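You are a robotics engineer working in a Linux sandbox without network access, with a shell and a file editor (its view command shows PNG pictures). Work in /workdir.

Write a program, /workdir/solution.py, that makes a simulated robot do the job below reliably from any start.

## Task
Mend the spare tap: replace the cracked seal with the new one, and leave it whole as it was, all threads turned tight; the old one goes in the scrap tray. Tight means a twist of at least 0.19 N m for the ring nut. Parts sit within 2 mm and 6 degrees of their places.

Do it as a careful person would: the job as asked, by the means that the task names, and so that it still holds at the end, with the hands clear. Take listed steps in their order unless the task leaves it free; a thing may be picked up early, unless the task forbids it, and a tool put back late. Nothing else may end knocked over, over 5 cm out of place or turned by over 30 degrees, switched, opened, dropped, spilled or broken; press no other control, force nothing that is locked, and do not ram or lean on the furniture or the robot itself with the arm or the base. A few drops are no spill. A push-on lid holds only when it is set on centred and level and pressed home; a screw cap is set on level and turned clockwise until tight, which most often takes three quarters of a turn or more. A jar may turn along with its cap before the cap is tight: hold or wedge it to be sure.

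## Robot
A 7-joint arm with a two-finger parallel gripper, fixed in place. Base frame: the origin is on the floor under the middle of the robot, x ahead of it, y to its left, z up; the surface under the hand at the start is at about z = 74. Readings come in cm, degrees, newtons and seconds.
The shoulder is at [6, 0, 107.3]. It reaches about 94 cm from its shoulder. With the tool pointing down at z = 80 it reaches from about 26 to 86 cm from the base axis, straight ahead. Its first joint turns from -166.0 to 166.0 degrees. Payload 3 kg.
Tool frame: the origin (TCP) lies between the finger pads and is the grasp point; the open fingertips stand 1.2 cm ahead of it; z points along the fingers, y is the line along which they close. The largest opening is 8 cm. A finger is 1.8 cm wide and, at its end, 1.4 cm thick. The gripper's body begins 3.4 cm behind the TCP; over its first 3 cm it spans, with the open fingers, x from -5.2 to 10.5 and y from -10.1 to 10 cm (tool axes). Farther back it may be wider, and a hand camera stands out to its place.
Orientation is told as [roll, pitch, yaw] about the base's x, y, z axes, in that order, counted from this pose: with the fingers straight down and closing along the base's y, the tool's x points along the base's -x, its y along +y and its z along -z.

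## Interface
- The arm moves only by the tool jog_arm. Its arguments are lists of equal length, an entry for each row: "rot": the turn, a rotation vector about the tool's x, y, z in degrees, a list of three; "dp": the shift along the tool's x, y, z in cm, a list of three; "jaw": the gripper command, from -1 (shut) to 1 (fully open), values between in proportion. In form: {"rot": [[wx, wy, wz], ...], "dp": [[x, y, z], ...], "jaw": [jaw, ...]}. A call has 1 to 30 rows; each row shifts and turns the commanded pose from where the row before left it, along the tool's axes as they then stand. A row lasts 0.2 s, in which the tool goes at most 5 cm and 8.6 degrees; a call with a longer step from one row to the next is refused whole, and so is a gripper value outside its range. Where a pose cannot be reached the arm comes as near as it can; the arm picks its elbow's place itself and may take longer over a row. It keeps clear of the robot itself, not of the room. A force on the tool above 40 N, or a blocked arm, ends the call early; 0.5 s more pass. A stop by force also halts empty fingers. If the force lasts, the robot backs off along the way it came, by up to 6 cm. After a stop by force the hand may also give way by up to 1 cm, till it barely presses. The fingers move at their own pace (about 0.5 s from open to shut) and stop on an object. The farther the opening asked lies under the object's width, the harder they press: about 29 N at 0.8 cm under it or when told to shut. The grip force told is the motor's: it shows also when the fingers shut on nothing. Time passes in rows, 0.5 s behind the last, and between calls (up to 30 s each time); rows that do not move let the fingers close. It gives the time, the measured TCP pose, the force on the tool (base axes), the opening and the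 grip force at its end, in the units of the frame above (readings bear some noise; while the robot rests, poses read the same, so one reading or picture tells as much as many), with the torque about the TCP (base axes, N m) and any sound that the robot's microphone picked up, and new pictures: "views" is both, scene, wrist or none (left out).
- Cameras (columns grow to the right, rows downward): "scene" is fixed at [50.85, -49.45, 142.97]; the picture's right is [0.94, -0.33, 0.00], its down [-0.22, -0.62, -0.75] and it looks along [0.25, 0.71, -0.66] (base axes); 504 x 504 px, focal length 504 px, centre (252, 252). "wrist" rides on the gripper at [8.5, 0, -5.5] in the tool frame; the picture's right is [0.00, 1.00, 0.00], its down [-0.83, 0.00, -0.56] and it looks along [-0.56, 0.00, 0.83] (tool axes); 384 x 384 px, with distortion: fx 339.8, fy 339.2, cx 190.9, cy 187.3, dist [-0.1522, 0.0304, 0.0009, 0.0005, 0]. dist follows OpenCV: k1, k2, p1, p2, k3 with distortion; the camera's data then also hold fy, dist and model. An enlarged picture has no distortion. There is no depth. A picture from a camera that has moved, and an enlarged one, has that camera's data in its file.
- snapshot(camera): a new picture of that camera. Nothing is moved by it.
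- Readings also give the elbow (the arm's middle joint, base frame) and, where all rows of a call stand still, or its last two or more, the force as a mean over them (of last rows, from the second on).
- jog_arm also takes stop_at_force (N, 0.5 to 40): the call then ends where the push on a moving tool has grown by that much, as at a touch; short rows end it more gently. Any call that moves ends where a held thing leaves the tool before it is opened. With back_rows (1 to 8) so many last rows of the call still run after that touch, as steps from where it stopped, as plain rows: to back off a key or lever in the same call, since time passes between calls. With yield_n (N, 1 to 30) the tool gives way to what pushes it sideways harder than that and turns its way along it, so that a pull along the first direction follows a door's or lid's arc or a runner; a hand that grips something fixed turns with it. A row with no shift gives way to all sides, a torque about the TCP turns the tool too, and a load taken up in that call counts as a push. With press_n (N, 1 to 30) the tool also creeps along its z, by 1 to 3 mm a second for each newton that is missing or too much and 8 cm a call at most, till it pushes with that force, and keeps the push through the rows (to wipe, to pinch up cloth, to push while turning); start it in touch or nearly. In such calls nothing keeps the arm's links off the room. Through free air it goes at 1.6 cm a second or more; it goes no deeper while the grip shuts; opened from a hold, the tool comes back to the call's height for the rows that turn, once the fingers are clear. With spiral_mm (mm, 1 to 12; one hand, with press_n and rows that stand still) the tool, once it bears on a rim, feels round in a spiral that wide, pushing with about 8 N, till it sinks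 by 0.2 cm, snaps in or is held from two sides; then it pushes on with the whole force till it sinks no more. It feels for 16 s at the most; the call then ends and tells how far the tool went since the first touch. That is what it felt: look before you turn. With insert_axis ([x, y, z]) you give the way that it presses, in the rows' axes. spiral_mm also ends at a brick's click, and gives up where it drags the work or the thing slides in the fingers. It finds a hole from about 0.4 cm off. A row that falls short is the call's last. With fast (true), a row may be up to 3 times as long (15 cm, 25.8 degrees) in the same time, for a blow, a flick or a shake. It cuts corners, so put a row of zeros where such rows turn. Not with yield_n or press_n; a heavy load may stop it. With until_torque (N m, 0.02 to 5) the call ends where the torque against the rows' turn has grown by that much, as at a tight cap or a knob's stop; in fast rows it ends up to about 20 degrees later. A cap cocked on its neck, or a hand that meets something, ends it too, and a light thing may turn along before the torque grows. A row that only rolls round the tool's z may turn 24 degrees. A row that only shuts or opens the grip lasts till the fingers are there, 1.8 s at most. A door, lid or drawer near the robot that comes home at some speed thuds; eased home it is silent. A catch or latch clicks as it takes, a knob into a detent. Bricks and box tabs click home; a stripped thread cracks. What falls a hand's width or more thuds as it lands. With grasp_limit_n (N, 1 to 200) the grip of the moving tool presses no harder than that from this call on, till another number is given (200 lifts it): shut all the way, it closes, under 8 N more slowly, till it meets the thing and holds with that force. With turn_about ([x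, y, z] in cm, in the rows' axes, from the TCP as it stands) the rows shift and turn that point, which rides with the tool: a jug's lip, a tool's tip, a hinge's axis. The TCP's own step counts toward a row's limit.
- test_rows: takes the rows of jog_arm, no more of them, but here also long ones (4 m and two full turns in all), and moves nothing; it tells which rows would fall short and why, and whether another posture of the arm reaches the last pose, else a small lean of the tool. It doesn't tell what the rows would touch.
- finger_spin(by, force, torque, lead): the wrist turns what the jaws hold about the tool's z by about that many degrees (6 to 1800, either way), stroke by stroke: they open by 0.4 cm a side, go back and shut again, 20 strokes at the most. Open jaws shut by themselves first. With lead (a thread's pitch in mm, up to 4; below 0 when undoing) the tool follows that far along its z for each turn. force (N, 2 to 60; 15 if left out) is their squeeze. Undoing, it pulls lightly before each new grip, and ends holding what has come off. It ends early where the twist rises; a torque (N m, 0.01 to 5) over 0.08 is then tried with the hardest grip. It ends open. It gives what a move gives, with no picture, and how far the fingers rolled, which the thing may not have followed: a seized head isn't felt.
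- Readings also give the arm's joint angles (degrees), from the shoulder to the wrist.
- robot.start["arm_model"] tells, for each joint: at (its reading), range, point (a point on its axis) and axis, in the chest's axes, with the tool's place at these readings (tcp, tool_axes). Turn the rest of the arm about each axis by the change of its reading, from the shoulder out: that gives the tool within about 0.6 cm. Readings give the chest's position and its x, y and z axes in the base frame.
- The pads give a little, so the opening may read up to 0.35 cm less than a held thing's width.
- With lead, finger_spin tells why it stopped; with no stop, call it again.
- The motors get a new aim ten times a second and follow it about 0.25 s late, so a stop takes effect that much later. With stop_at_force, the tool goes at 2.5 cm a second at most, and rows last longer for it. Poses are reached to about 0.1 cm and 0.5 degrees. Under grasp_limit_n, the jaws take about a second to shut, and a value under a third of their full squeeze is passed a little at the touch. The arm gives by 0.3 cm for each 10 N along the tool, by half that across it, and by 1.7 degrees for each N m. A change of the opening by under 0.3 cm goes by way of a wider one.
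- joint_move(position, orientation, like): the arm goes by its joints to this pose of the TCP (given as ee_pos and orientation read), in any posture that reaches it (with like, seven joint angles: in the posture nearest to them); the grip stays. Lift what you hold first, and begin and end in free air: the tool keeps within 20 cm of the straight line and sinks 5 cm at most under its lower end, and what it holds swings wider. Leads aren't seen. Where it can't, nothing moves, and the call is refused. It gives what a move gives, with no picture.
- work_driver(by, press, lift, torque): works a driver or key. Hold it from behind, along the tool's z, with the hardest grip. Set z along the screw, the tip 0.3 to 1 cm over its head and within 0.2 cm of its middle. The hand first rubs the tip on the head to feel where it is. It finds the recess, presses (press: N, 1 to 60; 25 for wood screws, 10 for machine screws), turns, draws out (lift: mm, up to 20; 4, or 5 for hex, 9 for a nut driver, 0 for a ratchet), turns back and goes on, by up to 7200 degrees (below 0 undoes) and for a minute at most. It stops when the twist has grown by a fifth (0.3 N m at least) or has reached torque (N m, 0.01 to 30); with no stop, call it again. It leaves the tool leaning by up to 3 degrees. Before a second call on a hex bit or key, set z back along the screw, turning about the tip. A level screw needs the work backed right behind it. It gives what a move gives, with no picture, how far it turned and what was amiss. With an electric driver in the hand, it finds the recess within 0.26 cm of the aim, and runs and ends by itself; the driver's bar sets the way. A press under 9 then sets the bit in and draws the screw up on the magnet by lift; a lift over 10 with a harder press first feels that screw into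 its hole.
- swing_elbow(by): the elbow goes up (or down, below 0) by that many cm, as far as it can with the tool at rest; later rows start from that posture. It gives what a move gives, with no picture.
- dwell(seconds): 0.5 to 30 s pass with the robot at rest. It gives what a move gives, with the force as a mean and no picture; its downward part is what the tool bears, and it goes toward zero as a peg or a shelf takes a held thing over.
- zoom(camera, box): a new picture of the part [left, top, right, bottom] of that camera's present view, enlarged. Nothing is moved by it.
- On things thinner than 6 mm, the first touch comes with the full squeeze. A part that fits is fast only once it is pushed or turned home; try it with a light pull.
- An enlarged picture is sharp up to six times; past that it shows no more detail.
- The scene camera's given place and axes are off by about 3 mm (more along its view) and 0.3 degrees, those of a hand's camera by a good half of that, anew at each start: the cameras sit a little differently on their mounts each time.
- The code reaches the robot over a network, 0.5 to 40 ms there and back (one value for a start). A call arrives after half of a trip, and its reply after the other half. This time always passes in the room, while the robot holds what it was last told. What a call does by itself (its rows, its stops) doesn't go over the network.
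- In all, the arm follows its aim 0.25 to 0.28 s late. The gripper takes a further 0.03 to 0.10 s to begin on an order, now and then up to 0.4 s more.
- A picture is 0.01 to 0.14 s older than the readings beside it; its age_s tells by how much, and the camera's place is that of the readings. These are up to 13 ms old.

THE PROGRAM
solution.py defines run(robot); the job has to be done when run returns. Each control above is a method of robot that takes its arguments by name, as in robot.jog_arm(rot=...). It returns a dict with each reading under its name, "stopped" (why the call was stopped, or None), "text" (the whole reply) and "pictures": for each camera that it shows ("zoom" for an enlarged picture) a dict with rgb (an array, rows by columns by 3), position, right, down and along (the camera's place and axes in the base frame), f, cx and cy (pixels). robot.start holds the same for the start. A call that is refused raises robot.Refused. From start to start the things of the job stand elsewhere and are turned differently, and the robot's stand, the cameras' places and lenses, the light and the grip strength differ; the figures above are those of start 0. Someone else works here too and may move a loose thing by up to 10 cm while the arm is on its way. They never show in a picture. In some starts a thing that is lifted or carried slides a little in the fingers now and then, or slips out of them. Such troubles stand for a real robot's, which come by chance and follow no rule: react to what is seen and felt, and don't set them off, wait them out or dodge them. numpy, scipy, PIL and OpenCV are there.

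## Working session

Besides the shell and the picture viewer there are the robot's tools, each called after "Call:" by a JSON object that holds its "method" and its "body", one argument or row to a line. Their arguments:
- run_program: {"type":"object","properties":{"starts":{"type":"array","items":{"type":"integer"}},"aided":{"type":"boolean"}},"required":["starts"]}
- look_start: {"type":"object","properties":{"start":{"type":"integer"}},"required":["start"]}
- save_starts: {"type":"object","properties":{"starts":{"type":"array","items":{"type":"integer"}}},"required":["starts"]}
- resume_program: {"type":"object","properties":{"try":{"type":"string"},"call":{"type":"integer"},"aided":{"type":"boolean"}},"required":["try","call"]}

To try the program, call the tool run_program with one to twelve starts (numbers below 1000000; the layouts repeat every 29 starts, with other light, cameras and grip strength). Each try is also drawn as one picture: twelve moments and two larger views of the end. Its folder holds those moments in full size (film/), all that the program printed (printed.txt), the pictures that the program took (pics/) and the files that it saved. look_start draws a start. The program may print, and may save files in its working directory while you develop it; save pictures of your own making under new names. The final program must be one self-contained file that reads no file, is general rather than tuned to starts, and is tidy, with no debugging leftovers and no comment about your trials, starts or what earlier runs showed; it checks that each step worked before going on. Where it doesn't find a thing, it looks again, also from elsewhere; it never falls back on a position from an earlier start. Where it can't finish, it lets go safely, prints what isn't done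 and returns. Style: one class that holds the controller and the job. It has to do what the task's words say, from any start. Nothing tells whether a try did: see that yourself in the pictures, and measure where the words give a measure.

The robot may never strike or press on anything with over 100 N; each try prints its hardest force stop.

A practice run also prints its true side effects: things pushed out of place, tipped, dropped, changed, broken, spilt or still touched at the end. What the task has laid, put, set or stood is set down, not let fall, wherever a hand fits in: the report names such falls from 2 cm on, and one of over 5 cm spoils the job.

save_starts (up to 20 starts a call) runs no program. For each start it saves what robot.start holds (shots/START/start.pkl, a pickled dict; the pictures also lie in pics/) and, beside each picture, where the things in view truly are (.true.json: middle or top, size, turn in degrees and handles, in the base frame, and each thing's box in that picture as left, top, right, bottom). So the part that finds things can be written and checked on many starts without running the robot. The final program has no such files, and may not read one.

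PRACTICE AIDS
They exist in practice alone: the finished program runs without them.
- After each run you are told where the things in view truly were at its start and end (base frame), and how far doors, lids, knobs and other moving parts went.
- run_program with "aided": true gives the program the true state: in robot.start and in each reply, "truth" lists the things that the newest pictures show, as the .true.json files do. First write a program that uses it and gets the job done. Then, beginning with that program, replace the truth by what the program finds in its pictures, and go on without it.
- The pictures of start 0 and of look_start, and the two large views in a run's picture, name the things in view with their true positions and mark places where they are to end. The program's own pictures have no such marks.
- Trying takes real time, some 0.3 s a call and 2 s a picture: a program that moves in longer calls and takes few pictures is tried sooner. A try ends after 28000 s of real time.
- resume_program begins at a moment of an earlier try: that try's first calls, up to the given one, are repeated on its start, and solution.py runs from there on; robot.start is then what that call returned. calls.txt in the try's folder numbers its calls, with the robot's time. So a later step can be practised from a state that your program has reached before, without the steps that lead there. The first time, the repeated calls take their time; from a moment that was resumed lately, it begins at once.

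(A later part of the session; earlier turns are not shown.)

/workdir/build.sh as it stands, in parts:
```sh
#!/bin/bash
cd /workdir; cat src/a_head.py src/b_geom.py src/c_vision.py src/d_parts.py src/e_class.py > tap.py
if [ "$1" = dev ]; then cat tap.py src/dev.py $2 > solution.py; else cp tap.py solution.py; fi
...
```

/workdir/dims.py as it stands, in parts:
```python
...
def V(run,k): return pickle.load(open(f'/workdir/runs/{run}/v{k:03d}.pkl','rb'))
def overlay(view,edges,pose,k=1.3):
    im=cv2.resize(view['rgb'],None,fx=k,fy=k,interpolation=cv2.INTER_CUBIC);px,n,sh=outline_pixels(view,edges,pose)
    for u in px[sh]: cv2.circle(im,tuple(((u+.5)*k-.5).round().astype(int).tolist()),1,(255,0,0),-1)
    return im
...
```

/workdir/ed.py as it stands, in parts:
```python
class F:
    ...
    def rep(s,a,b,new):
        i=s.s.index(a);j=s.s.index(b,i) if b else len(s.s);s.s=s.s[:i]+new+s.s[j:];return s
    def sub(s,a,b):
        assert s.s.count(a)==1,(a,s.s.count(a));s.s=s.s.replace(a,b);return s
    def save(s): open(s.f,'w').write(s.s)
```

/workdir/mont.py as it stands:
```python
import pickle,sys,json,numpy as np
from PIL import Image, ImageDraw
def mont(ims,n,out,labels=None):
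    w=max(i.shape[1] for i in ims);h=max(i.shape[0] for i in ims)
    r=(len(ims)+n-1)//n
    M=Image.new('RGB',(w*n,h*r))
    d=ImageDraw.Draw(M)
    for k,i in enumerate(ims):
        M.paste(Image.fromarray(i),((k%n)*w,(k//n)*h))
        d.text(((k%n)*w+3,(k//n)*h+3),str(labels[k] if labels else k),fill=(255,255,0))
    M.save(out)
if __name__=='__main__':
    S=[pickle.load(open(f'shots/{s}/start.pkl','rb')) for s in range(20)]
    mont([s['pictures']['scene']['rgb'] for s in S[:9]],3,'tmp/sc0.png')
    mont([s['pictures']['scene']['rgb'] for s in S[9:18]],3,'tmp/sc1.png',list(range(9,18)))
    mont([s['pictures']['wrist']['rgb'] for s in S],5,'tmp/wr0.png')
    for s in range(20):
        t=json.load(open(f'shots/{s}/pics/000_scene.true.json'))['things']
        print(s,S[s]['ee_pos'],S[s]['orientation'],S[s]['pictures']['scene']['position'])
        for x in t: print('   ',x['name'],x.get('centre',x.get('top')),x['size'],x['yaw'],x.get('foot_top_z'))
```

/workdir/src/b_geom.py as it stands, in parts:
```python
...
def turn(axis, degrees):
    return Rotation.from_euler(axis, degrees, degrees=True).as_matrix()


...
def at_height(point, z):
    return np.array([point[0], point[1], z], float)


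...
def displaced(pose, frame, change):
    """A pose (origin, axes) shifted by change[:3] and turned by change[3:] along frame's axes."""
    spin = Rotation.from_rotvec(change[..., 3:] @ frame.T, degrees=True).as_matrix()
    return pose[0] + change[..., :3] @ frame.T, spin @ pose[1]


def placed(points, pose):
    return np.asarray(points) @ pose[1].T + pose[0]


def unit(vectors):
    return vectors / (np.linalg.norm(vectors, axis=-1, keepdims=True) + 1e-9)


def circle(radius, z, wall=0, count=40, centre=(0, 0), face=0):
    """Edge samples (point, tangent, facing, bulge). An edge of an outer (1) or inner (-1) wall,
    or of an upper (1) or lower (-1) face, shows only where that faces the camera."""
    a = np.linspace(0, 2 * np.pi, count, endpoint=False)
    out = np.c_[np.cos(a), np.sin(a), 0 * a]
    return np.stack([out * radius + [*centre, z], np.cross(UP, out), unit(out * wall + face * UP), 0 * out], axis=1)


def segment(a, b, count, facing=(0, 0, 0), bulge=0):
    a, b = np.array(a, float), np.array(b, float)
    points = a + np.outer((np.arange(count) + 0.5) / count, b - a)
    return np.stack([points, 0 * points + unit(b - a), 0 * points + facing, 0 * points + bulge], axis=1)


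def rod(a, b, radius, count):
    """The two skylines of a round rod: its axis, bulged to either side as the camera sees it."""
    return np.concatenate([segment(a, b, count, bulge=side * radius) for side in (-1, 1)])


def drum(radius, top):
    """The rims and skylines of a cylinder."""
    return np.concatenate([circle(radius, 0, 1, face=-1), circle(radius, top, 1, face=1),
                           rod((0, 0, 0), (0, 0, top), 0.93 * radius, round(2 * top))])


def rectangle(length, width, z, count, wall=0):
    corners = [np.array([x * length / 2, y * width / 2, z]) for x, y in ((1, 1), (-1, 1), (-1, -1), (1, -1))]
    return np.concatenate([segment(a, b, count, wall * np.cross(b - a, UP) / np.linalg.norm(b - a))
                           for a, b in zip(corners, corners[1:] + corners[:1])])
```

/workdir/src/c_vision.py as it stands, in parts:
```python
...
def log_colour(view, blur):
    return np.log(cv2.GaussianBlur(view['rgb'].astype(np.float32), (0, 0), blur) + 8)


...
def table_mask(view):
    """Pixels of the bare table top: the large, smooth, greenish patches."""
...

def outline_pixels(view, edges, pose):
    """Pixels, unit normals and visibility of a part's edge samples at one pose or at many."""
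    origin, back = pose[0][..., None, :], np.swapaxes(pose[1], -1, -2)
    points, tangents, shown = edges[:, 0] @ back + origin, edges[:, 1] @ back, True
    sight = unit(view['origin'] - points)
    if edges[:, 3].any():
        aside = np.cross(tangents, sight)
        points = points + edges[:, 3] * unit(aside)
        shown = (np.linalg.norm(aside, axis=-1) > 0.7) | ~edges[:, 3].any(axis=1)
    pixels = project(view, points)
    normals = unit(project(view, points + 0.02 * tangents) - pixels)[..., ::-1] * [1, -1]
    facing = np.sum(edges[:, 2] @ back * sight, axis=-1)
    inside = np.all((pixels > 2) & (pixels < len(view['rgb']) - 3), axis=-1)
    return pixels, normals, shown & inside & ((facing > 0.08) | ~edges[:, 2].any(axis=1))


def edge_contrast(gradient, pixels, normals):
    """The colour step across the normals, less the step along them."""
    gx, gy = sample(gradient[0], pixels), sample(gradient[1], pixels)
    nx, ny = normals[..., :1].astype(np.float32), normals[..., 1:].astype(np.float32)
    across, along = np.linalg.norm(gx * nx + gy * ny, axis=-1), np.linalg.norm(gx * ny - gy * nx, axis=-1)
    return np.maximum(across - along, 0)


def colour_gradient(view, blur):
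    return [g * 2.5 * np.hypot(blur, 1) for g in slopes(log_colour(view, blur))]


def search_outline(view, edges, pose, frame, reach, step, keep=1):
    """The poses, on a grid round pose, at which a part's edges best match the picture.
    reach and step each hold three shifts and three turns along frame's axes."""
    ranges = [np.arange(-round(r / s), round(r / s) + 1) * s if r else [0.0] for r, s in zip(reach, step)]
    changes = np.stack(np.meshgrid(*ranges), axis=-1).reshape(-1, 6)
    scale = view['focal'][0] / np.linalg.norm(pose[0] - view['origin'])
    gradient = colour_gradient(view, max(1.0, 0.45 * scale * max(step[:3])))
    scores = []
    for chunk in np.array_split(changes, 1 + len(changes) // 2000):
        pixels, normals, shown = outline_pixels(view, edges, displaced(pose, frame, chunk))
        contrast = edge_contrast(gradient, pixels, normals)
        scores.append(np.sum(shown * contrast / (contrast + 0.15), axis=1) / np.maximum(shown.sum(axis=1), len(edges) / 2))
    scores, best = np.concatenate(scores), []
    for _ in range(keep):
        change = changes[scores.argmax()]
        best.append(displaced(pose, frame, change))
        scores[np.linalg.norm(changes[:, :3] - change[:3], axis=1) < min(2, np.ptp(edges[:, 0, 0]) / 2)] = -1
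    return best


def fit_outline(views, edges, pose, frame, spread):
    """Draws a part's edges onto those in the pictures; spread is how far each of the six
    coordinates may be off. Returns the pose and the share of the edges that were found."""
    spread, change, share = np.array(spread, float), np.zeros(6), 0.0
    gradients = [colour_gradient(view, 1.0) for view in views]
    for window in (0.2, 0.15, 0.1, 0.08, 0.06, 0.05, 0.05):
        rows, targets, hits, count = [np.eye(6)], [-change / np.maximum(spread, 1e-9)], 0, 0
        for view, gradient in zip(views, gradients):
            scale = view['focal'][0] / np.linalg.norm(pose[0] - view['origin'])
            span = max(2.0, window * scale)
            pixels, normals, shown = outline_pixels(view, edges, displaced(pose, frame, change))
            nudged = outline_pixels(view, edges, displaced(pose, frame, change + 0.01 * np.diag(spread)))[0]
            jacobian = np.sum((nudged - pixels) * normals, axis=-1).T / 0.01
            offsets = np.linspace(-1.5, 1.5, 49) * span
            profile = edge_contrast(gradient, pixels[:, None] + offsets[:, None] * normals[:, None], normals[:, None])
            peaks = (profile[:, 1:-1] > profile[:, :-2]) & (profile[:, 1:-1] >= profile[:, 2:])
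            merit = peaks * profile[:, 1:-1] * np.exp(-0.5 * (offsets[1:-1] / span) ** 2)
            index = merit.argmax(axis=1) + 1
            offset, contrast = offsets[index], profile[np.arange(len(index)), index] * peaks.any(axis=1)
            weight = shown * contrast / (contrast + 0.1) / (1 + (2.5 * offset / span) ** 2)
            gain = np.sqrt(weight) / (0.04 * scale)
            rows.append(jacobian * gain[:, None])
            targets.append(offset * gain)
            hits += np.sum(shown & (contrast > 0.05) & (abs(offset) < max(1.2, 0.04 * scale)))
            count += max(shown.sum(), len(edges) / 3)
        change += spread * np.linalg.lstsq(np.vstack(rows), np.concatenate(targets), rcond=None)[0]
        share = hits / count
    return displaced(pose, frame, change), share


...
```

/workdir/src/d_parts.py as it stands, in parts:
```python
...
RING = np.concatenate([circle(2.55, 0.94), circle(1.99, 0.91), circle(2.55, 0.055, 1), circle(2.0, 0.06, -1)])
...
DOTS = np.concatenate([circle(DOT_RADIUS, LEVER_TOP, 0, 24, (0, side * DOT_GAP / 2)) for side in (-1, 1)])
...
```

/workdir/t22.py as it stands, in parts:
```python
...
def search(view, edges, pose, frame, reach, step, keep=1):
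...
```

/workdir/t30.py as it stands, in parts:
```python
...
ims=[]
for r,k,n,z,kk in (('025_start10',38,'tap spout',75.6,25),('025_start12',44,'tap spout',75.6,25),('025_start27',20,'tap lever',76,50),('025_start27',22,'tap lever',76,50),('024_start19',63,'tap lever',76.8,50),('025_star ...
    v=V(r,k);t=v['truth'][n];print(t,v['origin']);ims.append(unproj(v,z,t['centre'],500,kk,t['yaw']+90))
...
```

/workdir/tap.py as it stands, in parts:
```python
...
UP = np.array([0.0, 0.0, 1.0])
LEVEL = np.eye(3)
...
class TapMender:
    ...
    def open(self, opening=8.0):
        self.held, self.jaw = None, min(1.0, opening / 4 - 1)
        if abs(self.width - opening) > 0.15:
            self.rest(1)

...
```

View /workdir/tmp/a.png

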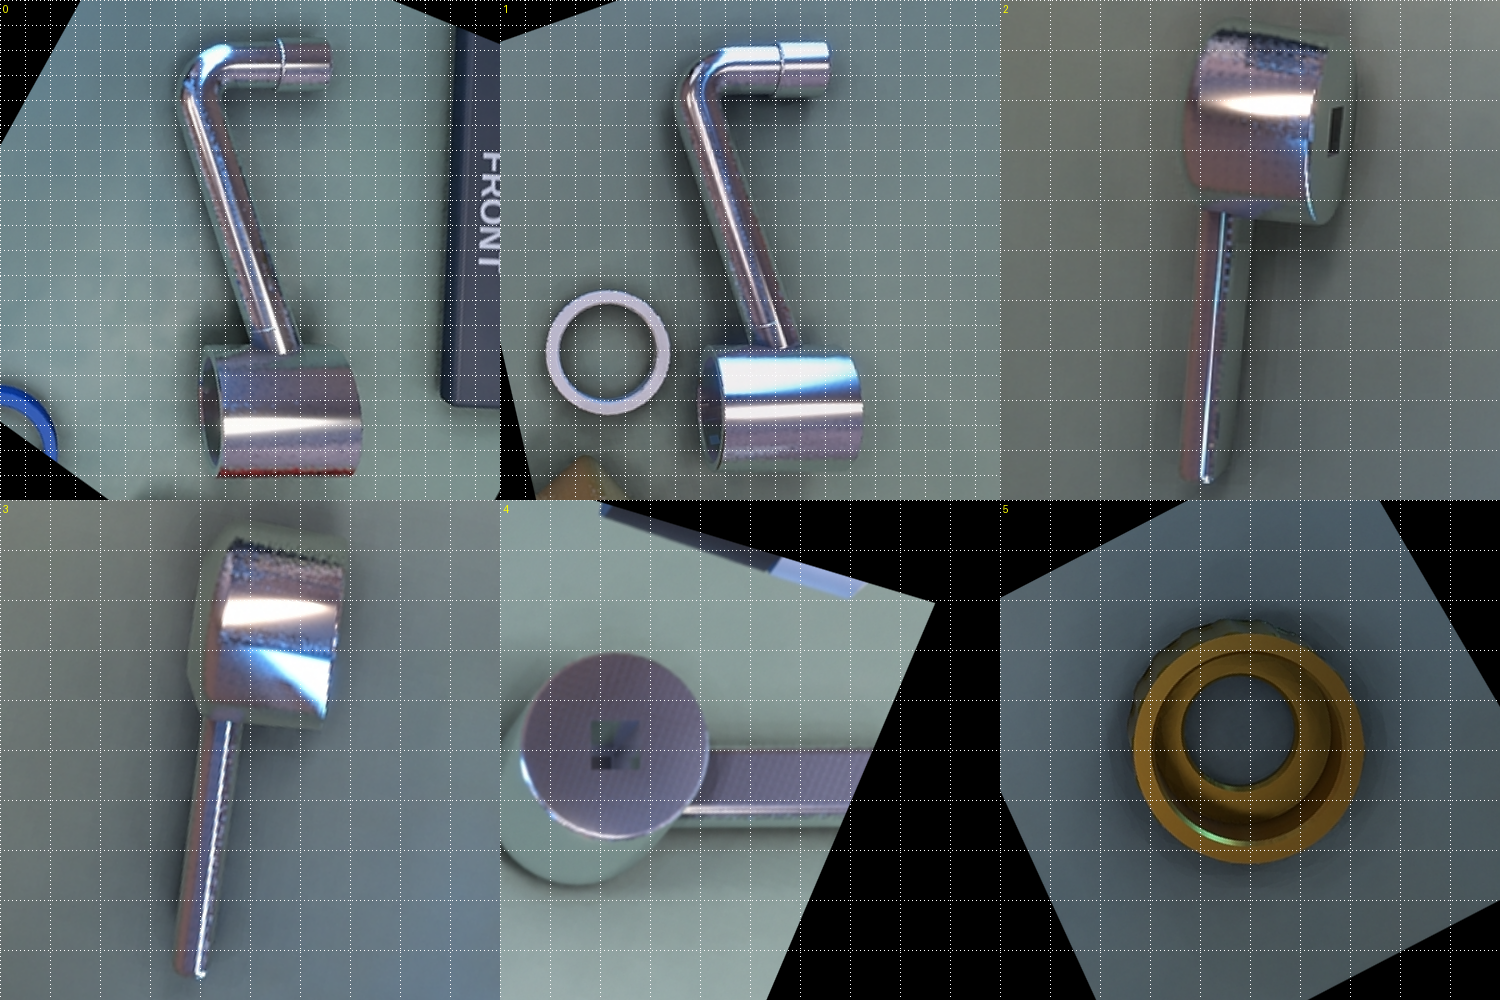

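```bash
cd /workdir && cat > t31.py <<'E'
from dims import *
import glob,re,time,sys
def shifted(edges, shift): return edges + np.outer((1, 0, 0, 0), shift)
def faced(edges, facing): return edges + np.outer((0, 0, 1, 0), facing)
def hole(r, top): return np.concatenate([circle(r, 0, face=-1), circle(r, top, face=1)])
SIDES = [turn('xy', (side * 90, 0)) for side in (-1, 1)]
SH = {
 'lever': np.concatenate([drum(1.92, 2.34), faced(rectangle(0.95, 0.95, 0, 4), -UP), faced(DOTS[::3], UP), rod((7.4, -0.5, 2), (7.4, 0.5, 2), 0, 3)]
     + [segment((2.2, y * 0.68, 2 + z * 0.36), (7.2, y * 0.68, 2 + z * 0.36), 12, unit(np.array([0, y, z]))) for y in (-1, 1) for z in (-1, 1)]),
 'cover': np.concatenate([drum(2.35, 0.885), circle(1.895, 1.4, face=1), hole(1.15, 1.4)]),
 'nut': np.concatenate([drum(2.31, 1.69), circle(1.225, 1.69, face=1), circle(1.93, 0, face=-1), circle(1.225, 1.3, face=-1)]),
 'spout': np.concatenate([drum(2.45, 5), hole(2.02, 5), rod((2.8, 0, 2.65), (12.3, 0, 5.05), 0.8, 20), rod((13.7, 0, 4), (13.7, 0, 0.2), 0.9, 10), shifted(circle(0.95, 0.1, 1, 16, face=-1), (13.7, 0, 0)),
       segment((14.5, -0.4, 5), (14.5, 0.4, 5), 4, UP)]),
 'glide ring': RING}
def att(dip, *rolls): return [turn('xy', (roll, dip * (abs(roll) == 90))) for roll in rolls]
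ATT = {'lever': att(9, 0, 180, 90, -90), 'cover': att(0, 0, 180, 90), 'nut': att(0, 0, 180, 90), 'spout': att(6, 0, 90, -90) + [turn('xy', (180, -7))], 'glide ring': [LEVEL]}
def lying(name, view, spot, reach):
    middle = (SH[name][:, 0].min(axis=0) + SH[name][:, 0].max(axis=0)) / 2
    edges, fits = shifted(SH[name], -middle), []
    size = np.ptp(edges[:, 0, 0])
    step = 0.15 + size / 55
    for axes in ATT[name]:
        pose = spot - (edges[:, 0] @ axes[2]).min() * UP, axes
        spin = 180 * (size > 6 or abs(axes[2, 2]) < 0.5)
        pose = search_outline(view, edges[::3], pose, LEVEL, (reach, reach, 0, 0, 0, spin), (step, step, 0, 0, 0, 150 * step / size))[0]
        pose = search_outline(view, edges, pose, LEVEL, (step, step, 0, 0, 0, spin and 150 * step / size), (step / 4, step / 4, 0, 0, 0, 40 * step / size))[0]
        pose, share = fit_outline([view], edges, pose, LEVEL, (0.1, 0.1, 0, 0, 0, 2 * bool(spin)))
        fits.append((share, (pose[0] - pose[1] @ middle, pose[1])))
    return fits
TN={'tap lever':'lever','cover ring':'cover','ring nut':'nut','tap spout':'spout','glide ring':'glide ring'}
def cases():
    for f in sorted(glob.glob('runs/025_*/log.txt')):
        for l in open(f):
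            m=re.search(r'DROP (.*?) a .*tilt (\d+).*\[([\d, ]+)\]$',l.strip())
            if m:
                ids=eval(m[3]+',')
                for k in ids[2::2]: yield f.split('/')[1],k,m[1]
    yield '024_start19',63,'tap lever'
if __name__=='__main__':
    rng=np.random.default_rng(0);ims=[];lab=[]
    for r,k,tn in cases():
        if TN[tn] not in sys.argv[1:]: continue
        v=V(r,k);t=v['truth'][tn];c=at_height(np.array(t['centre'])+rng.uniform(-1.5,1.5,3),74+.4*(r=='025_start27' and tn=='cover ring'));t0=time.time()
        F=lying(TN[tn],v,c,3.5);b=int(np.argmax([f[0] for f in F]));p=F[b][1];E=SH[TN[tn]][:,0];mid=placed((E.min(0)+E.max(0))/2,p)
        print(r[9:],k,tn,'tilt',t['tilt'],'best',b,np.round([f[0] for f in F],2),'err',(mid-t['centre']).round(1),'%.1fs'%(time.time()-t0))
        ims.append(cv2.resize(overlay(v,SH[TN[tn]],p),(300,300),interpolation=cv2.INTER_AREA));lab.append(r[9:]+':%d'%k)
    mont(ims[:30],6,'tmp/a.png',lab)
E
python3 t31.py lever spout
```

```text
1 38 tap spout tilt 0 best 0 [0.6  0.39 0.33 0.51] err [-0.5 -0.7 -0.7] 10.2s
1 40 tap spout tilt 0 best 0 [0.68 0.33 0.2  0.57] err [-0.1 -0.1 -0.7] 9.3s
10 38 tap spout tilt 90 best 2 [0.31 0.4  0.61 0.35] err [0.4 0.4 0. ] 8.2s
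10 40 tap spout tilt 90 best 2 [0.39 0.4  0.54 0.3 ] err [0.6 0.4 0. ] 8.0s
12 20 tap lever tilt 0 best 0 [0.76 0.55 0.32 0.31] err [-0.  -0.1 -0. ] 8.6s
12 22 tap lever tilt 0 best 0 [0.62 0.47 0.33 0.36] err [-0.  -0.1 -0. ] 7.6s
12 42 tap spout tilt 90 best 2 [0.39 0.4  0.61 0.33] err [0.4 0.5 0. ] 8.8s
12 44 tap spout tilt 90 best 2 [0.34 0.25 0.52 0.37] err [0.6 0.4 0. ] 9.0s
14 34 tap spout tilt 0 best 3 [0.49 0.35 0.33 0.58] err [-0.6 -0.   0.3] 8.3s
14 36 tap spout tilt 0 best 0 [0.81 0.34 0.35 0.62] err [-0.1  0.1 -0.7] 8.1s
26 42 tap spout tilt 0 best 0 [0.65 0.34 0.3  0.5 ] err [-0.  -0.1 -0.7] 7.8s
26 44 tap spout tilt 0 best 0 [0.78 0.4  0.38 0.51] err [ 0.2  0.2 -0.7] 7.6s
27 20 tap lever tilt 89 best 2 [0.38 0.45 0.47 0.37] err [ 0.1  0.1 -0. ] 7.3s
27 22 tap lever tilt 89 best 2 [0.35 0.35 0.53 0.42] err [-0.  0. -0.] 7.0s
27 42 tap spout tilt 90 best 1 [0.31 0.61 0.44 0.31] err [ 0.5 -0.4  0. ] 7.4s
27 44 tap spout tilt 90 best 1 [0.44 0.66 0.3  0.42] err [ 0.4 -0.5  0. ] 7.7s
28 43 tap spout tilt 0 best 0 [0.76 0.28 0.36 0.51] err [ 0.2  0.1 -0.7] 7.7s
28 45 tap spout tilt 0 best 0 [0.61 0.36 0.34 0.6 ] err [-0.2 -1.  -0.7] 9.4s
4 38 tap spout tilt 0 best 0 [0.67 0.36 0.42 0.57] err [-0.1 -0.1 -0.7] 9.0s
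4 40 tap spout tilt 0 best 0 [0.76 0.27 0.36 0.55] err [-0.  -0.1 -0.7] 8.6s
6 20 tap lever tilt 0 best 0 [0.57 0.48 0.3  0.32] err [-0.1 -0.  -0. ] 8.9s
6 22 tap lever tilt 0 best 0 [0.78 0.51 0.38 0.38] err [ 0.  0. -0.] 8.5s
6 42 tap spout tilt 0 best 0 [0.84 0.31 0.32 0.66] err [ 0.   0.1 -0.7] 8.6s
6 44 tap spout tilt 0 best 0 [0.84 0.33 0.4  0.63] err [-0.   0.  -0.7] 9.6s
7 38 tap spout tilt 0 best 0 [0.45 0.3  0.3  0.45] err [-1.8  1.  -0.7] 8.6s
7 40 tap spout tilt 0 best 0 [0.69 0.33 0.36 0.64] err [ 0.1  0.  -0.7] 7.8s
8 38 tap spout tilt 0 best 0 [0.73 0.32 0.3  0.48] err [-0.1  0.  -0.7] 8.5s
8 40 tap spout tilt 0 best 0 [0.75 0.39 0.4  0.57] err [-0.   0.  -0.7] 8.2s
19 63 tap lever tilt 180 best 1 [0.39 0.68 0.32 0.24] err [ 0.1  0.1 -0. ] 7.2s
```

View /workdir/tmp/a.png

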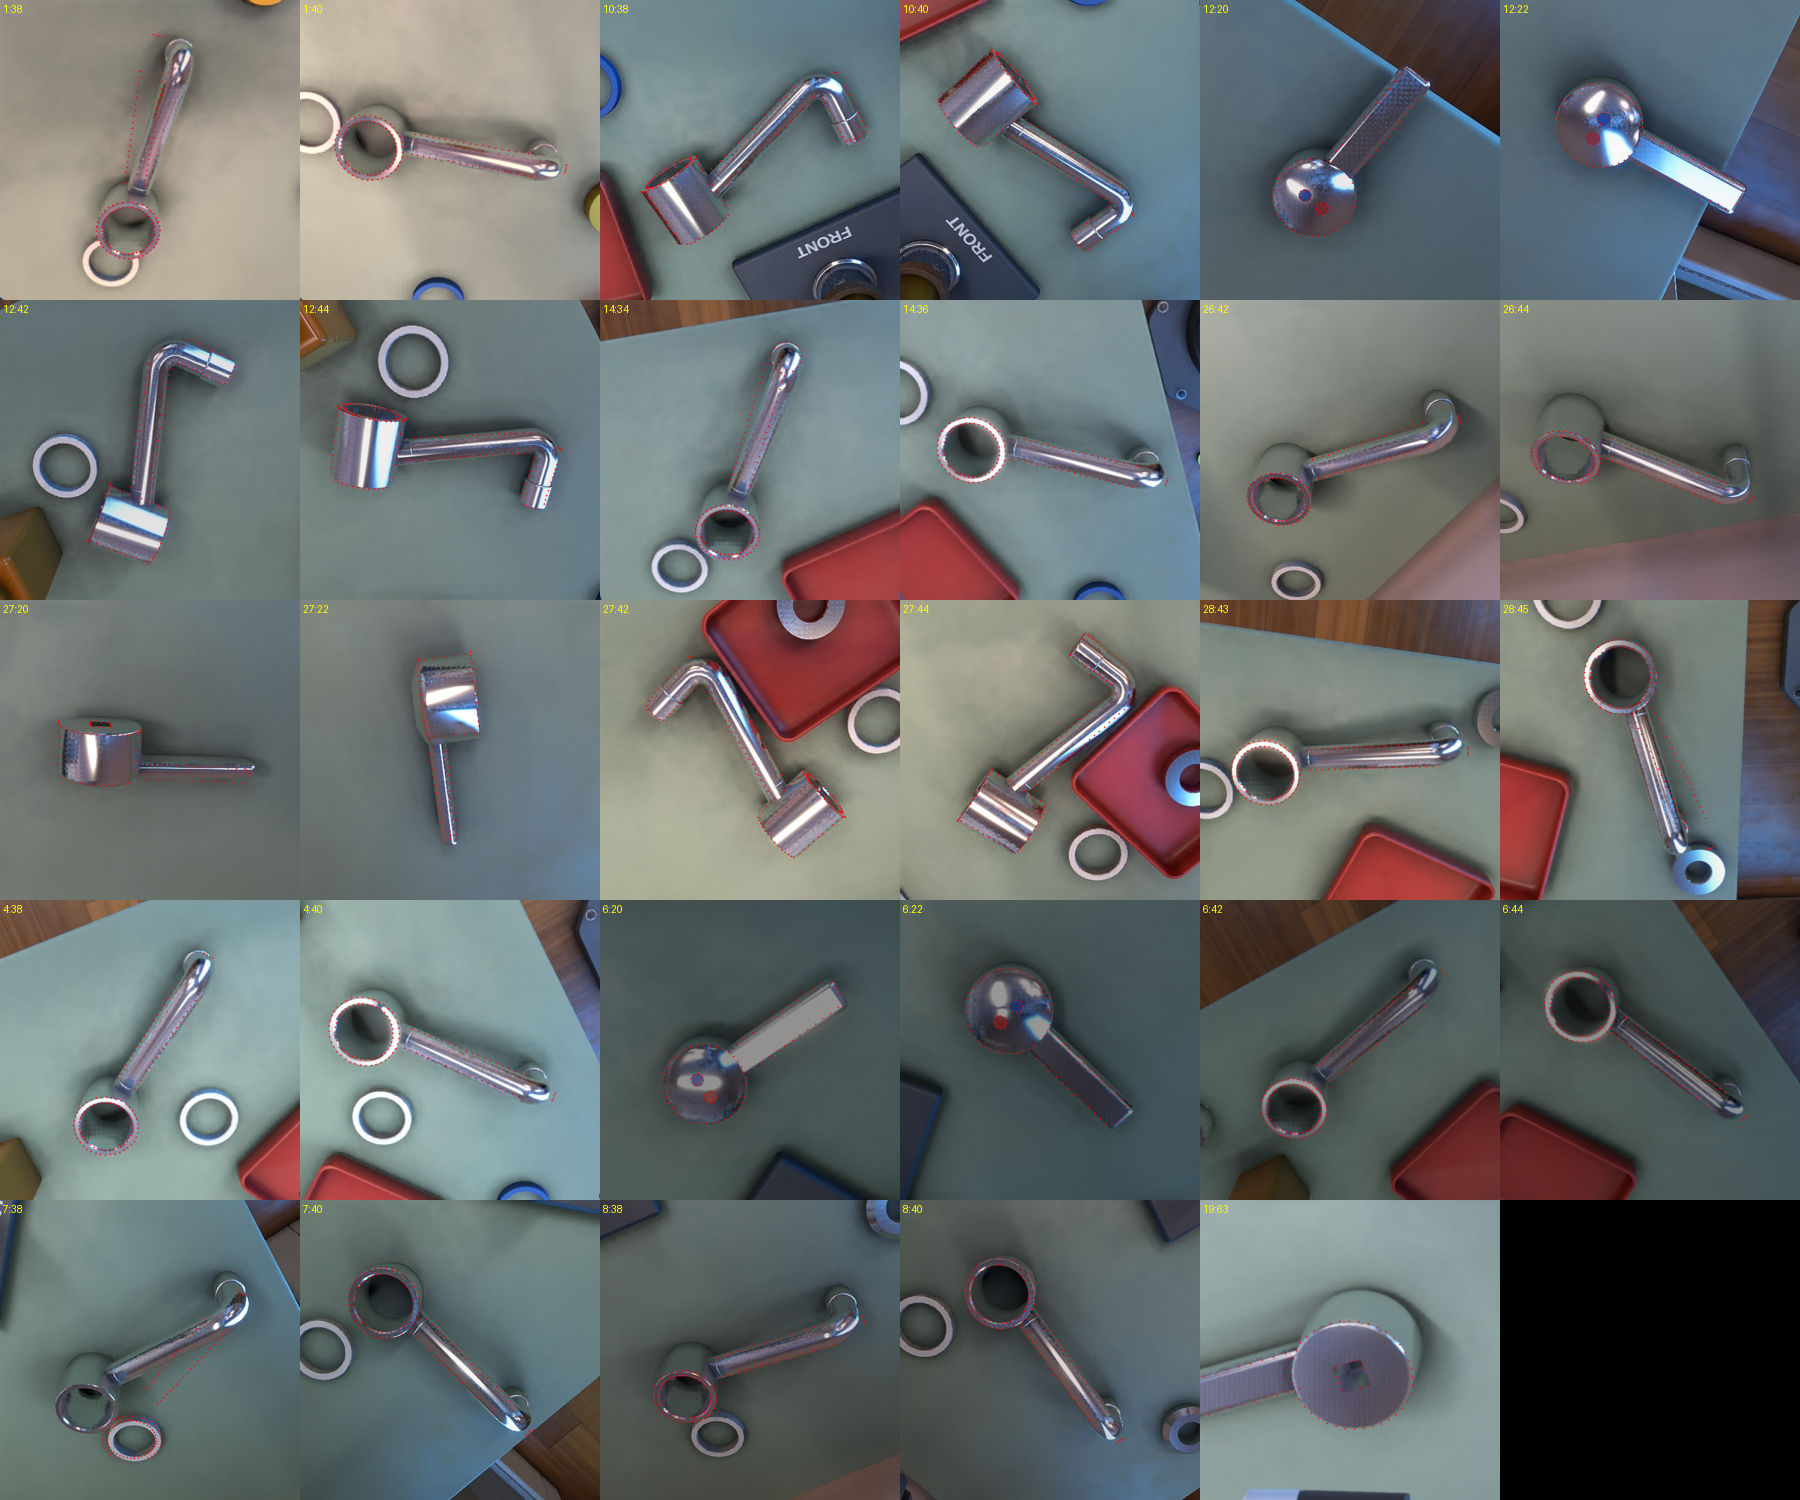

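```bash
cd /workdir && cat > t32.py <<'E'
from t31 import *
def silhouette(view):
    colour = log_colour(view, 1.0)
    green = colour[..., 1] - (colour[..., 0] + colour[..., 2]) / 2
    table = table_mask(view)
    warm = colour[..., 0] - colour[..., 2]
    off = np.hypot(np.maximum(np.median(green[table]) - green, 0) / 0.08, (warm-np.median(warm[table]))/0.5)
    return np.clip(off - 0.3, 0, 1) * ~table
if __name__=='__main__':
  ims=[];lab=[]
  for r,k in (('025_start1',38),('025_start28',45),('025_start7',38),('025_start27',20),('025_start27',22),('025_start12',34),('025_start10',36),('025_start27',18),('025_start1',36),('025_start6',20),('025_start26',42),('025_start12',42)):
    v=V(r,k);s=silhouette(v)
    ims+=[cv2.resize(np.repeat((x*255).astype(np.uint8)[...,None],3,2),(256,256),interpolation=cv2.INTER_AREA) for x in (s,~table_mask(v))];lab+=[r[9:]+':%d'%k]*2
  mont(ims,6,'tmp/a.png',lab)
E
python3 t32.py
```

```text
(no output)
```

View /workdir/tmp/a.png

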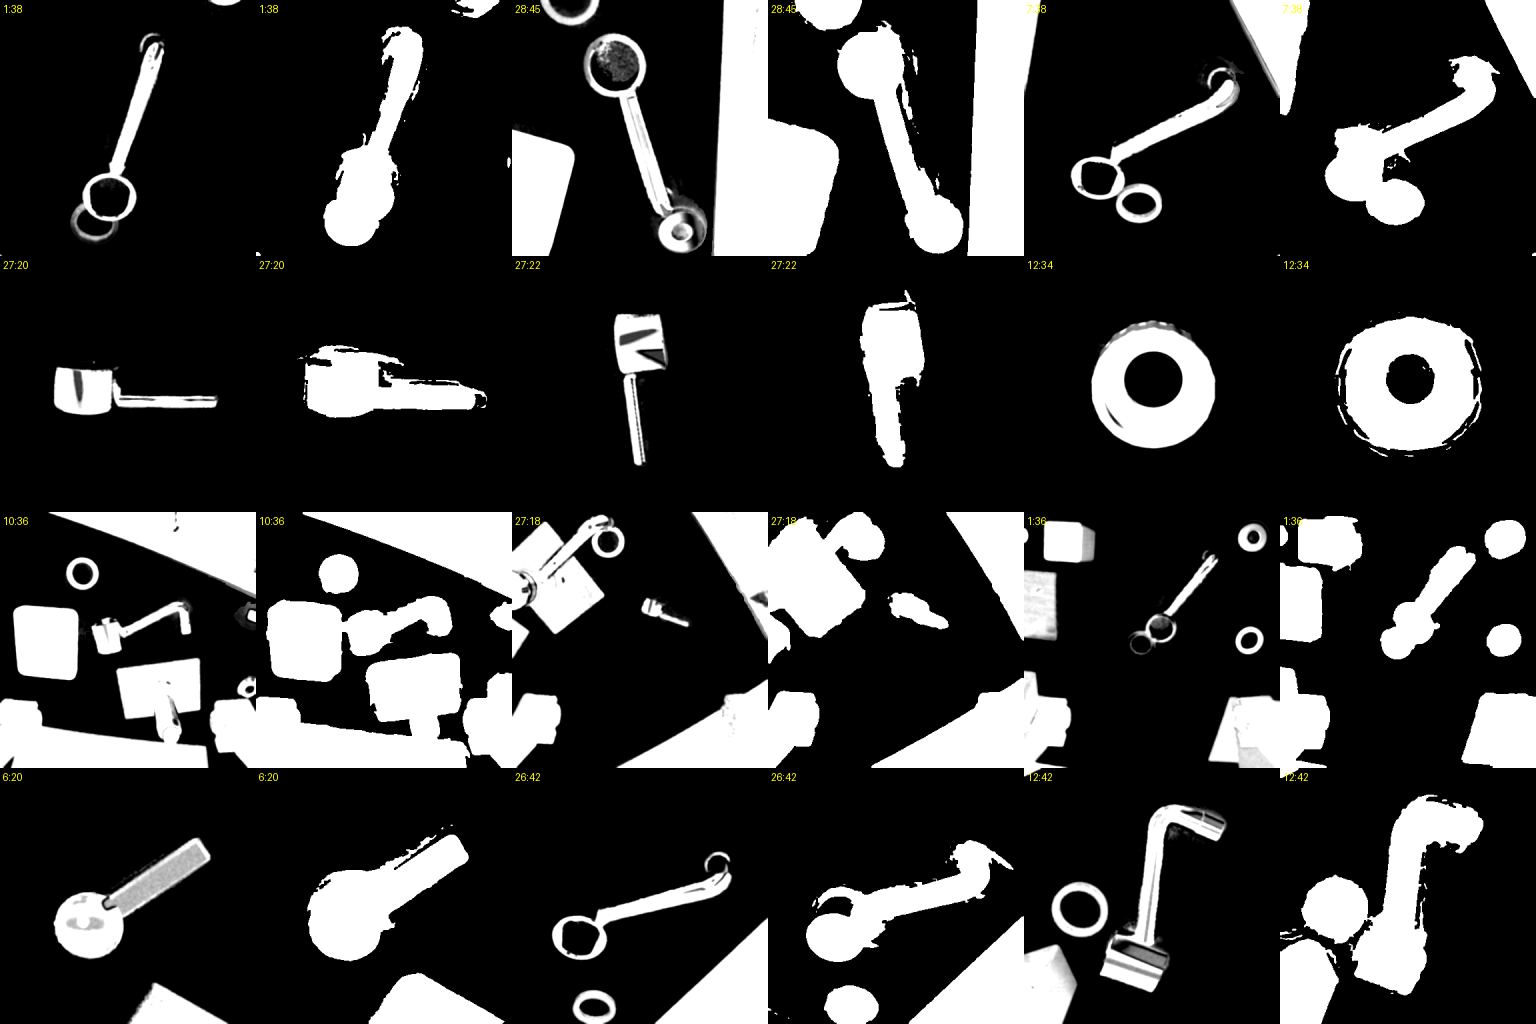

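```bash
cd /workdir && PYTHONPATH=. python3 - <<'E'
from ed import F
import re
f=F('c_vision.py')
f.rep("def search_outline(", "def fit_outline(", '''def match(views, edges, poses, tolerance):
    """How well, from 0 to 1, a part's edges lie on those in the pictures, at each of many poses."""
    scores = np.zeros(len(poses[0]))
    for view in views:
        scale = view['focal'][0] / np.linalg.norm(poses[0].mean(axis=0) - view['origin'])
        gradient = colour_gradient(view, max(1.0, 0.45 * scale * tolerance))
        for chunk in np.array_split(np.arange(len(scores)), 1 + len(scores) // 2000):
            pixels, normals, shown = outline_pixels(view, edges, (poses[0][chunk], poses[1][chunk]))
            contrast = edge_contrast(gradient, pixels, normals)
            scores[chunk] += np.sum(shown * contrast / (contrast + 0.15), axis=1) / np.maximum(shown.sum(axis=1), len(edges) / 2)
    return scores / len(views)


def search_outline(views, edges, pose, frame, reach, step, keep=1):
    """The poses, on a grid round pose, at which a part's edges best match the pictures.
    reach and step each hold three shifts and three turns along frame's axes."""
    ranges = [np.arange(-round(r / s), round(r / s) + 1) * s if r else [0.0] for r, s in zip(reach, step)]
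    changes = np.stack(np.meshgrid(*ranges), axis=-1).reshape(-1, 6)
    scores, best = match(views, edges, displaced(pose, frame, changes), max(step[:3])), []
    for _ in range(keep):
        change = changes[scores.argmax()]
        best.append(displaced(pose, frame, change))
        scores[np.linalg.norm(changes[:, :3] - change[:3], axis=1) < min(2, np.ptp(edges[:, 0, 0]) / 2)] = -1
    return best


''')
f.sub('''def outline_pixels(''','''def silhouette(view):
    """The view with a picture that is light only where the hue is not the table's. Chrome mirrors
    the table in its steep faces, and shows best by the other hue of its upper ones."""
    colour, table = log_colour(view, 1.0), table_mask(view)
    hue = np.stack([(colour[..., 1] - (colour[..., 0] + colour[..., 2]) / 2) / 0.08, (colour[..., 0] - colour[..., 2]) / 0.5])
    hue -= np.median(hue[:, table], axis=1)[:, None, None] if table.any() else 0
    strange = np.clip(np.hypot(np.minimum(hue[0], 0), hue[1]) - 0.3, 0, 1) * ~table
    return dict(view, rgb=100 * np.exp(0.3 * strange)[..., None].repeat(3, axis=2))


def outline_pixels(''').save()
for n in ('d_parts.py','e_class.py'):
    f=F(n); f.s=f.s.replace('search_outline(view,','search_outline([view],'); f.save()
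E
./build.sh; cat > t33.py <<'E'
from t31 import *
SH['spout']=np.concatenate([drum(2.45, 5), hole(2.02, 5), rod((2.8, 0, 2.65), (12.3, 0, 5.05), 0.72, 32), rod((13.7, 0, 4), (13.7, 0, 0.2), 0.85, 10), shifted(circle(0.95, 0.1, 1, 16, face=-1), (13.7, 0, 0)),
       segment((14.3, -0.4, 5), (14.3, 0.4, 5), 4, UP)])
def lying(name, views, spot, reach):
    shape = SH[name]
    middle, size = (shape[:, 0].min(axis=0) + shape[:, 0].max(axis=0)) / 2, np.ptp(shape[:, 0, 0])
    views, fits = views + [silhouette(view) for view in views], []
    for axes in ATT[name]:
        edges = shifted(shape, -middle)
        pose = spot - (edges[:, 0] @ axes[2]).min() * UP, axes
        edges = edges[edges[:, 2] @ axes[2] > -0.3]
        spin, step = 180 * (size > 6 or abs(axes[2, 2]) < 0.5), 0.2 + size / 45
        pose = search_outline(views[::len(views) // 2], edges[::3], pose, LEVEL, (reach, reach, 0, 0, 0, spin), (step, step, 0, 0, 0, 150 * step / size))[0]
        for step in (step / 2, step / 6):
            turns = 150 * step / size
            pose = search_outline(views, edges, pose, LEVEL, (3 * step, 3 * step, 0, 0, 0, spin and 3 * turns), (step, step, 0, 0, 0, turns))[0]
        fits.append((match(views, edges, (pose[0][None], pose[1][None]), step)[0], (pose[0] - pose[1] @ middle, pose[1])))
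    return fits
if __name__=='__main__':
    rng=np.random.default_rng(0);ims=[];lab=[];C=list(cases())[:-1]
    for (r,k,tn),(_,k2,_) in zip(C[::2],C[1::2]):
        if TN[tn] not in sys.argv[1:]: continue
        v=V(r,k);t=v['truth'][tn];c=at_height(np.array(t['centre'])+rng.uniform(-1.5,1.5,3),74+.4*(r=='025_start27' and tn=='cover ring'));t0=time.time()
        F=lying(TN[tn],[v,V(r,k2)],c,3.5);dt=time.time()-t0;b=int(np.argmax([f[0] for f in F]));p=F[b][1];E=SH[TN[tn]][:,0];mid=placed((E.min(0)+E.max(0))/2,p)
        oth={n:round(max(f[0] for f in lying(n,[v,V(r,k2)],c,3.5)),2) for n in SH if n!=TN[tn] and 'x' in sys.argv}
        print(r[9:],k,tn,'tilt',t['tilt'],'best',b,np.round([f[0] for f in F],2),'err',(mid-t['centre']).round(1),'%.1fs'%dt,oth,flush=True)
E
(python3 t33.py lever spout > tmp/o1.txt &  python3 t33.py cover nut "glide ring" x > tmp/o2.txt; wait); cat tmp/o1.txt tmp/o2.txt
```

```text
Still running in the background as job /tmp/bash_jobs.1000/f1ea85aca436 (pid 6170).
```

```bash
cd /workdir && cat tmp/o1.txt tmp/o2.txt; nproc; uptime
```

```text
1 38 tap spout tilt 0 best 0 [0.57 0.26 0.22 0.46] err [-0.1  0.1 -0.7] 10.3s {}
10 38 tap spout tilt 90 best 2 [0.32 0.26 0.48 0.32] err [0.6 0.4 0. ] 8.6s {}
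12 20 tap lever tilt 0 best 0 [0.56 0.38 0.19 0.18] err [-0.  -0.1 -0. ] 7.3s {}
12 42 tap spout tilt 90 best 2 [0.28 0.26 0.45 0.31] err [0.5 0.4 0. ] 9.9s {}
14 34 tap spout tilt 0 best 0 [0.59 0.26 0.25 0.5 ] err [-0.1  0.1 -0.7] 9.1s {}
26 42 tap spout tilt 0 best 0 [0.56 0.25 0.23 0.38] err [ 0.2  0.2 -0.7] 9.6s {}
27 20 tap lever tilt 89 best 2 [0.21 0.21 0.43 0.26] err [-0.1  0.2 -0. ] 7.6s {}
27 42 tap spout tilt 90 best 1 [0.29 0.47 0.27 0.32] err [ 0.5 -0.5  0. ] 9.7s {}
28 43 tap spout tilt 0 best 0 [0.6  0.27 0.29 0.49] err [ 0.2 -0.1 -0.7] 9.0s {}
4 38 tap spout tilt 0 best 0 [0.59 0.26 0.25 0.49] err [ 0.1 -0.  -0.7] 9.1s {}
6 20 tap lever tilt 0 best 0 [0.54 0.39 0.2  0.26] err [-0.  0. -0.] 5.9s {}
6 42 tap spout tilt 0 best 0 [0.59 0.29 0.27 0.52] err [-0.   0.1 -0.7] 8.8s {}
7 38 tap spout tilt 0 best 0 [0.57 0.23 0.2  0.41] err [ 0.2  0.  -0.7] 10.0s {}
8 38 tap spout tilt 0 best 0 [0.58 0.24 0.24 0.42] err [ 0.1  0.1 -0.7] 8.8s {}
1 23 cover ring tilt 0 best 0 [0.55 0.44 0.14] err [-0.1  0.   0. ] 3.5s {'lever': np.float64(0.17), 'nut': np.float64(0.26), 'spout': np.float64(0.15), 'glide ring': np.float64(0.25)}
1 30 ring nut tilt 0 best 0 [0.65 0.28 0.16] err [-0.1  0.   0. ] 3.9s {'lever': np.float64(0.18), 'cover': np.float64(0.63), 'spout': np.float64(0.2), 'glide ring': np.float64(0.19)}
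1 42 glide ring tilt 0 best 0 [0.64] err [-0.1  0.1 -0.1] 0.4s {'lever': np.float64(0.32), 'cover': np.float64(0.28), 'nut': np.float64(0.26), 'spout': np.float64(0.21)}
10 23 cover ring tilt 0 best 0 [0.56 0.46 0.13] err [-0.  0.  0.] 3.0s {'lever': np.float64(0.16), 'nut': np.float64(0.27), 'spout': np.float64(0.16), 'glide ring': np.float64(0.24)}
10 30 ring nut tilt 90 best 2 [0.15 0.15 0.27] err [-0.1  0.2 -0.1] 3.2s {'lever': np.float64(0.22), 'cover': np.float64(0.17), 'spout': np.float64(0.14), 'glide ring': np.float64(0.14)}
12 27 cover ring tilt 0 best 0 [0.56 0.46 0.17] err [-0.  -0.1  0. ] 3.2s {'lever': np.float64(0.21), 'nut': np.float64(0.27), 'spout': np.float64(0.14), 'glide ring': np.float64(0.23)}
12 34 ring nut tilt 180 best 1 [0.46 0.54 0.18] err [ 0. -0.  0.] 2.9s {'lever': np.float64(0.25), 'cover': np.float64(0.44), 'spout': np.float64(0.22), 'glide ring': np.float64(0.32)}
12 46 glide ring tilt 0 best 0 [0.69] err [-0.1 -0.1 -0.1] 0.3s {'lever': np.float64(0.31), 'cover': np.float64(0.28), 'nut': np.float64(0.27), 'spout': np.float64(0.14)}
14 23 cover ring tilt 0 best 0 [0.55 0.46 0.12] err [-0.2  0.1  0. ] 2.5s {'lever': np.float64(0.18), 'nut': np.float64(0.3), 'spout': np.float64(0.18), 'glide ring': np.float64(0.24)}
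14 38 glide ring tilt 180 best 0 [0.67] err [-0.1  0.1 -0.1] 0.3s {'lever': np.float64(0.3), 'cover': np.float64(0.29), 'nut': np.float64(0.27), 'spout': np.float64(0.21)}
26 27 cover ring tilt 0 best 0 [0.53 0.43 0.11] err [0.1 0.1 0. ] 3.8s {'lever': np.float64(0.16), 'nut': np.float64(0.25), 'spout': np.float64(0.15), 'glide ring': np.float64(0.22)}
26 34 ring nut tilt 0 best 0 [0.64 0.27 0.11] err [0.2 0.1 0. ] 3.2s {'lever': np.float64(0.19), 'cover': np.float64(0.6), 'spout': np.float64(0.21), 'glide ring': np.float64(0.2)}
26 46 glide ring tilt 0 best 0 [0.66] err [ 0.2  0.1 -0.1] 0.4s {'lever': np.float64(0.39), 'cover': np.float64(0.32), 'nut': np.float64(0.37), 'spout': np.float64(0.29)}
27 27 cover ring tilt 180 best 1 [0.29 0.55 0.32] err [-0.   0.1  0. ] 3.1s {'lever': np.float64(0.26), 'nut': np.float64(0.56), 'spout': np.float64(0.22), 'glide ring': np.float64(0.19)}
27 34 ring nut tilt 180 best 1 [0.3  0.51 0.18] err [-0.   0.1  0. ] 3.2s {'lever': np.float64(0.27), 'cover': np.float64(0.36), 'spout': np.float64(0.19), 'glide ring': np.float64(0.32)}
27 46 glide ring tilt 0 best 0 [0.65] err [ 0.   0.1 -0.1] 0.3s {'lever': np.float64(0.29), 'cover': np.float64(0.27), 'nut': np.float64(0.27), 'spout': np.float64(0.23)}
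28 23 cover ring tilt 180 best 1 [0.31 0.56 0.17] err [ 0.1 -0.   0. ] 3.2s {'lever': np.float64(0.17), 'nut': np.float64(0.43), 'spout': np.float64(0.18), 'glide ring': np.float64(0.18)}
28 30 ring nut tilt 0 best 0 [0.59 0.25 0.14] err [0.2 0.  0. ] 4.6s {'lever': np.float64(0.16), 'cover': np.float64(0.62), 'spout': np.float64(0.17), 'glide ring': np.float64(0.19)}
28 47 glide ring tilt 180 best 0 [0.67] err [ 0.1  0.  -0.1] 0.4s {'lever': np.float64(0.34), 'cover': np.float64(0.27), 'nut': np.float64(0.27), 'spout': np.float64(0.24)}
4 23 cover ring tilt 180 best 1 [0.34 0.63 0.12] err [0.  0.1 0. ] 3.7s {'lever': np.float64(0.17), 'nut': np.float64(0.47), 'spout': np.float64(0.2), 'glide ring': np.float64(0.18)}
4 30 ring nut tilt 0 best 0 [0.53 0.23 0.13] err [0.1 0.1 0. ] 3.0s {'lever': np.float64(0.18), 'cover': np.float64(0.7), 'spout': np.float64(0.21), 'glide ring': np.float64(0.19)}
4 42 glide ring tilt 180 best 0 [0.7] err [-0.   0.  -0.1] 0.3s {'lever': np.float64(0.31), 'cover': np.float64(0.28), 'nut': np.float64(0.28), 'spout': np.float64(0.2)}
6 27 cover ring tilt 0 best 0 [0.53 0.45 0.1 ] err [0.1 0.  0. ] 2.5s {'lever': np.float64(0.18), 'nut': np.float64(0.28), 'spout': np.float64(0.17), 'glide ring': np.float64(0.25)}
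6 34 ring nut tilt 0 best 0 [0.58 0.28 0.15] err [0. 0. 0.] 3.8s {'lever': np.float64(0.19), 'cover': np.float64(0.67), 'spout': np.float64(0.21), 'glide ring': np.float64(0.18)}
7 23 cover ring tilt 180 best 1 [0.31 0.58 0.11] err [ 0.1 -0.1  0. ] 4.2s {'lever': np.float64(0.18), 'nut': np.float64(0.43), 'spout': np.float64(0.17), 'glide ring': np.float64(0.18)}
7 30 ring nut tilt 0 best 0 [0.61 0.29 0.16] err [ 0.1 -0.   0. ] 4.4s {'lever': np.float64(0.18), 'cover': np.float64(0.72), 'spout': np.float64(0.2), 'glide ring': np.float64(0.18)}
7 42 glide ring tilt 180 best 0 [0.69] err [ 0.1 -0.  -0.1] 0.3s {'lever': np.float64(0.24), 'cover': np.float64(0.27), 'nut': np.float64(0.25), 'spout': np.float64(0.19)}
8 23 cover ring tilt 0 best 0 [0.55 0.44 0.15] err [-0.2 -0.1  0. ] 3.5s {'lever': np.float64(0.18), 'nut': np.float64(0.28), 'spout': np.float64(0.18), 'glide ring': np.float64(0.26)}
8 30 ring nut tilt 0 best 0 [0.58 0.31 0.17] err [-0.1 -0.   0. ] 4.2s {'lever': np.float64(0.18), 'cover': np.float64(0.63), 'spout': np.float64(0.22), 'glide ring': np.float64(0.2)}
2
 23:04:46 up  5:00,  0 users,  load average: 1.05, 1.09, 0.92
```

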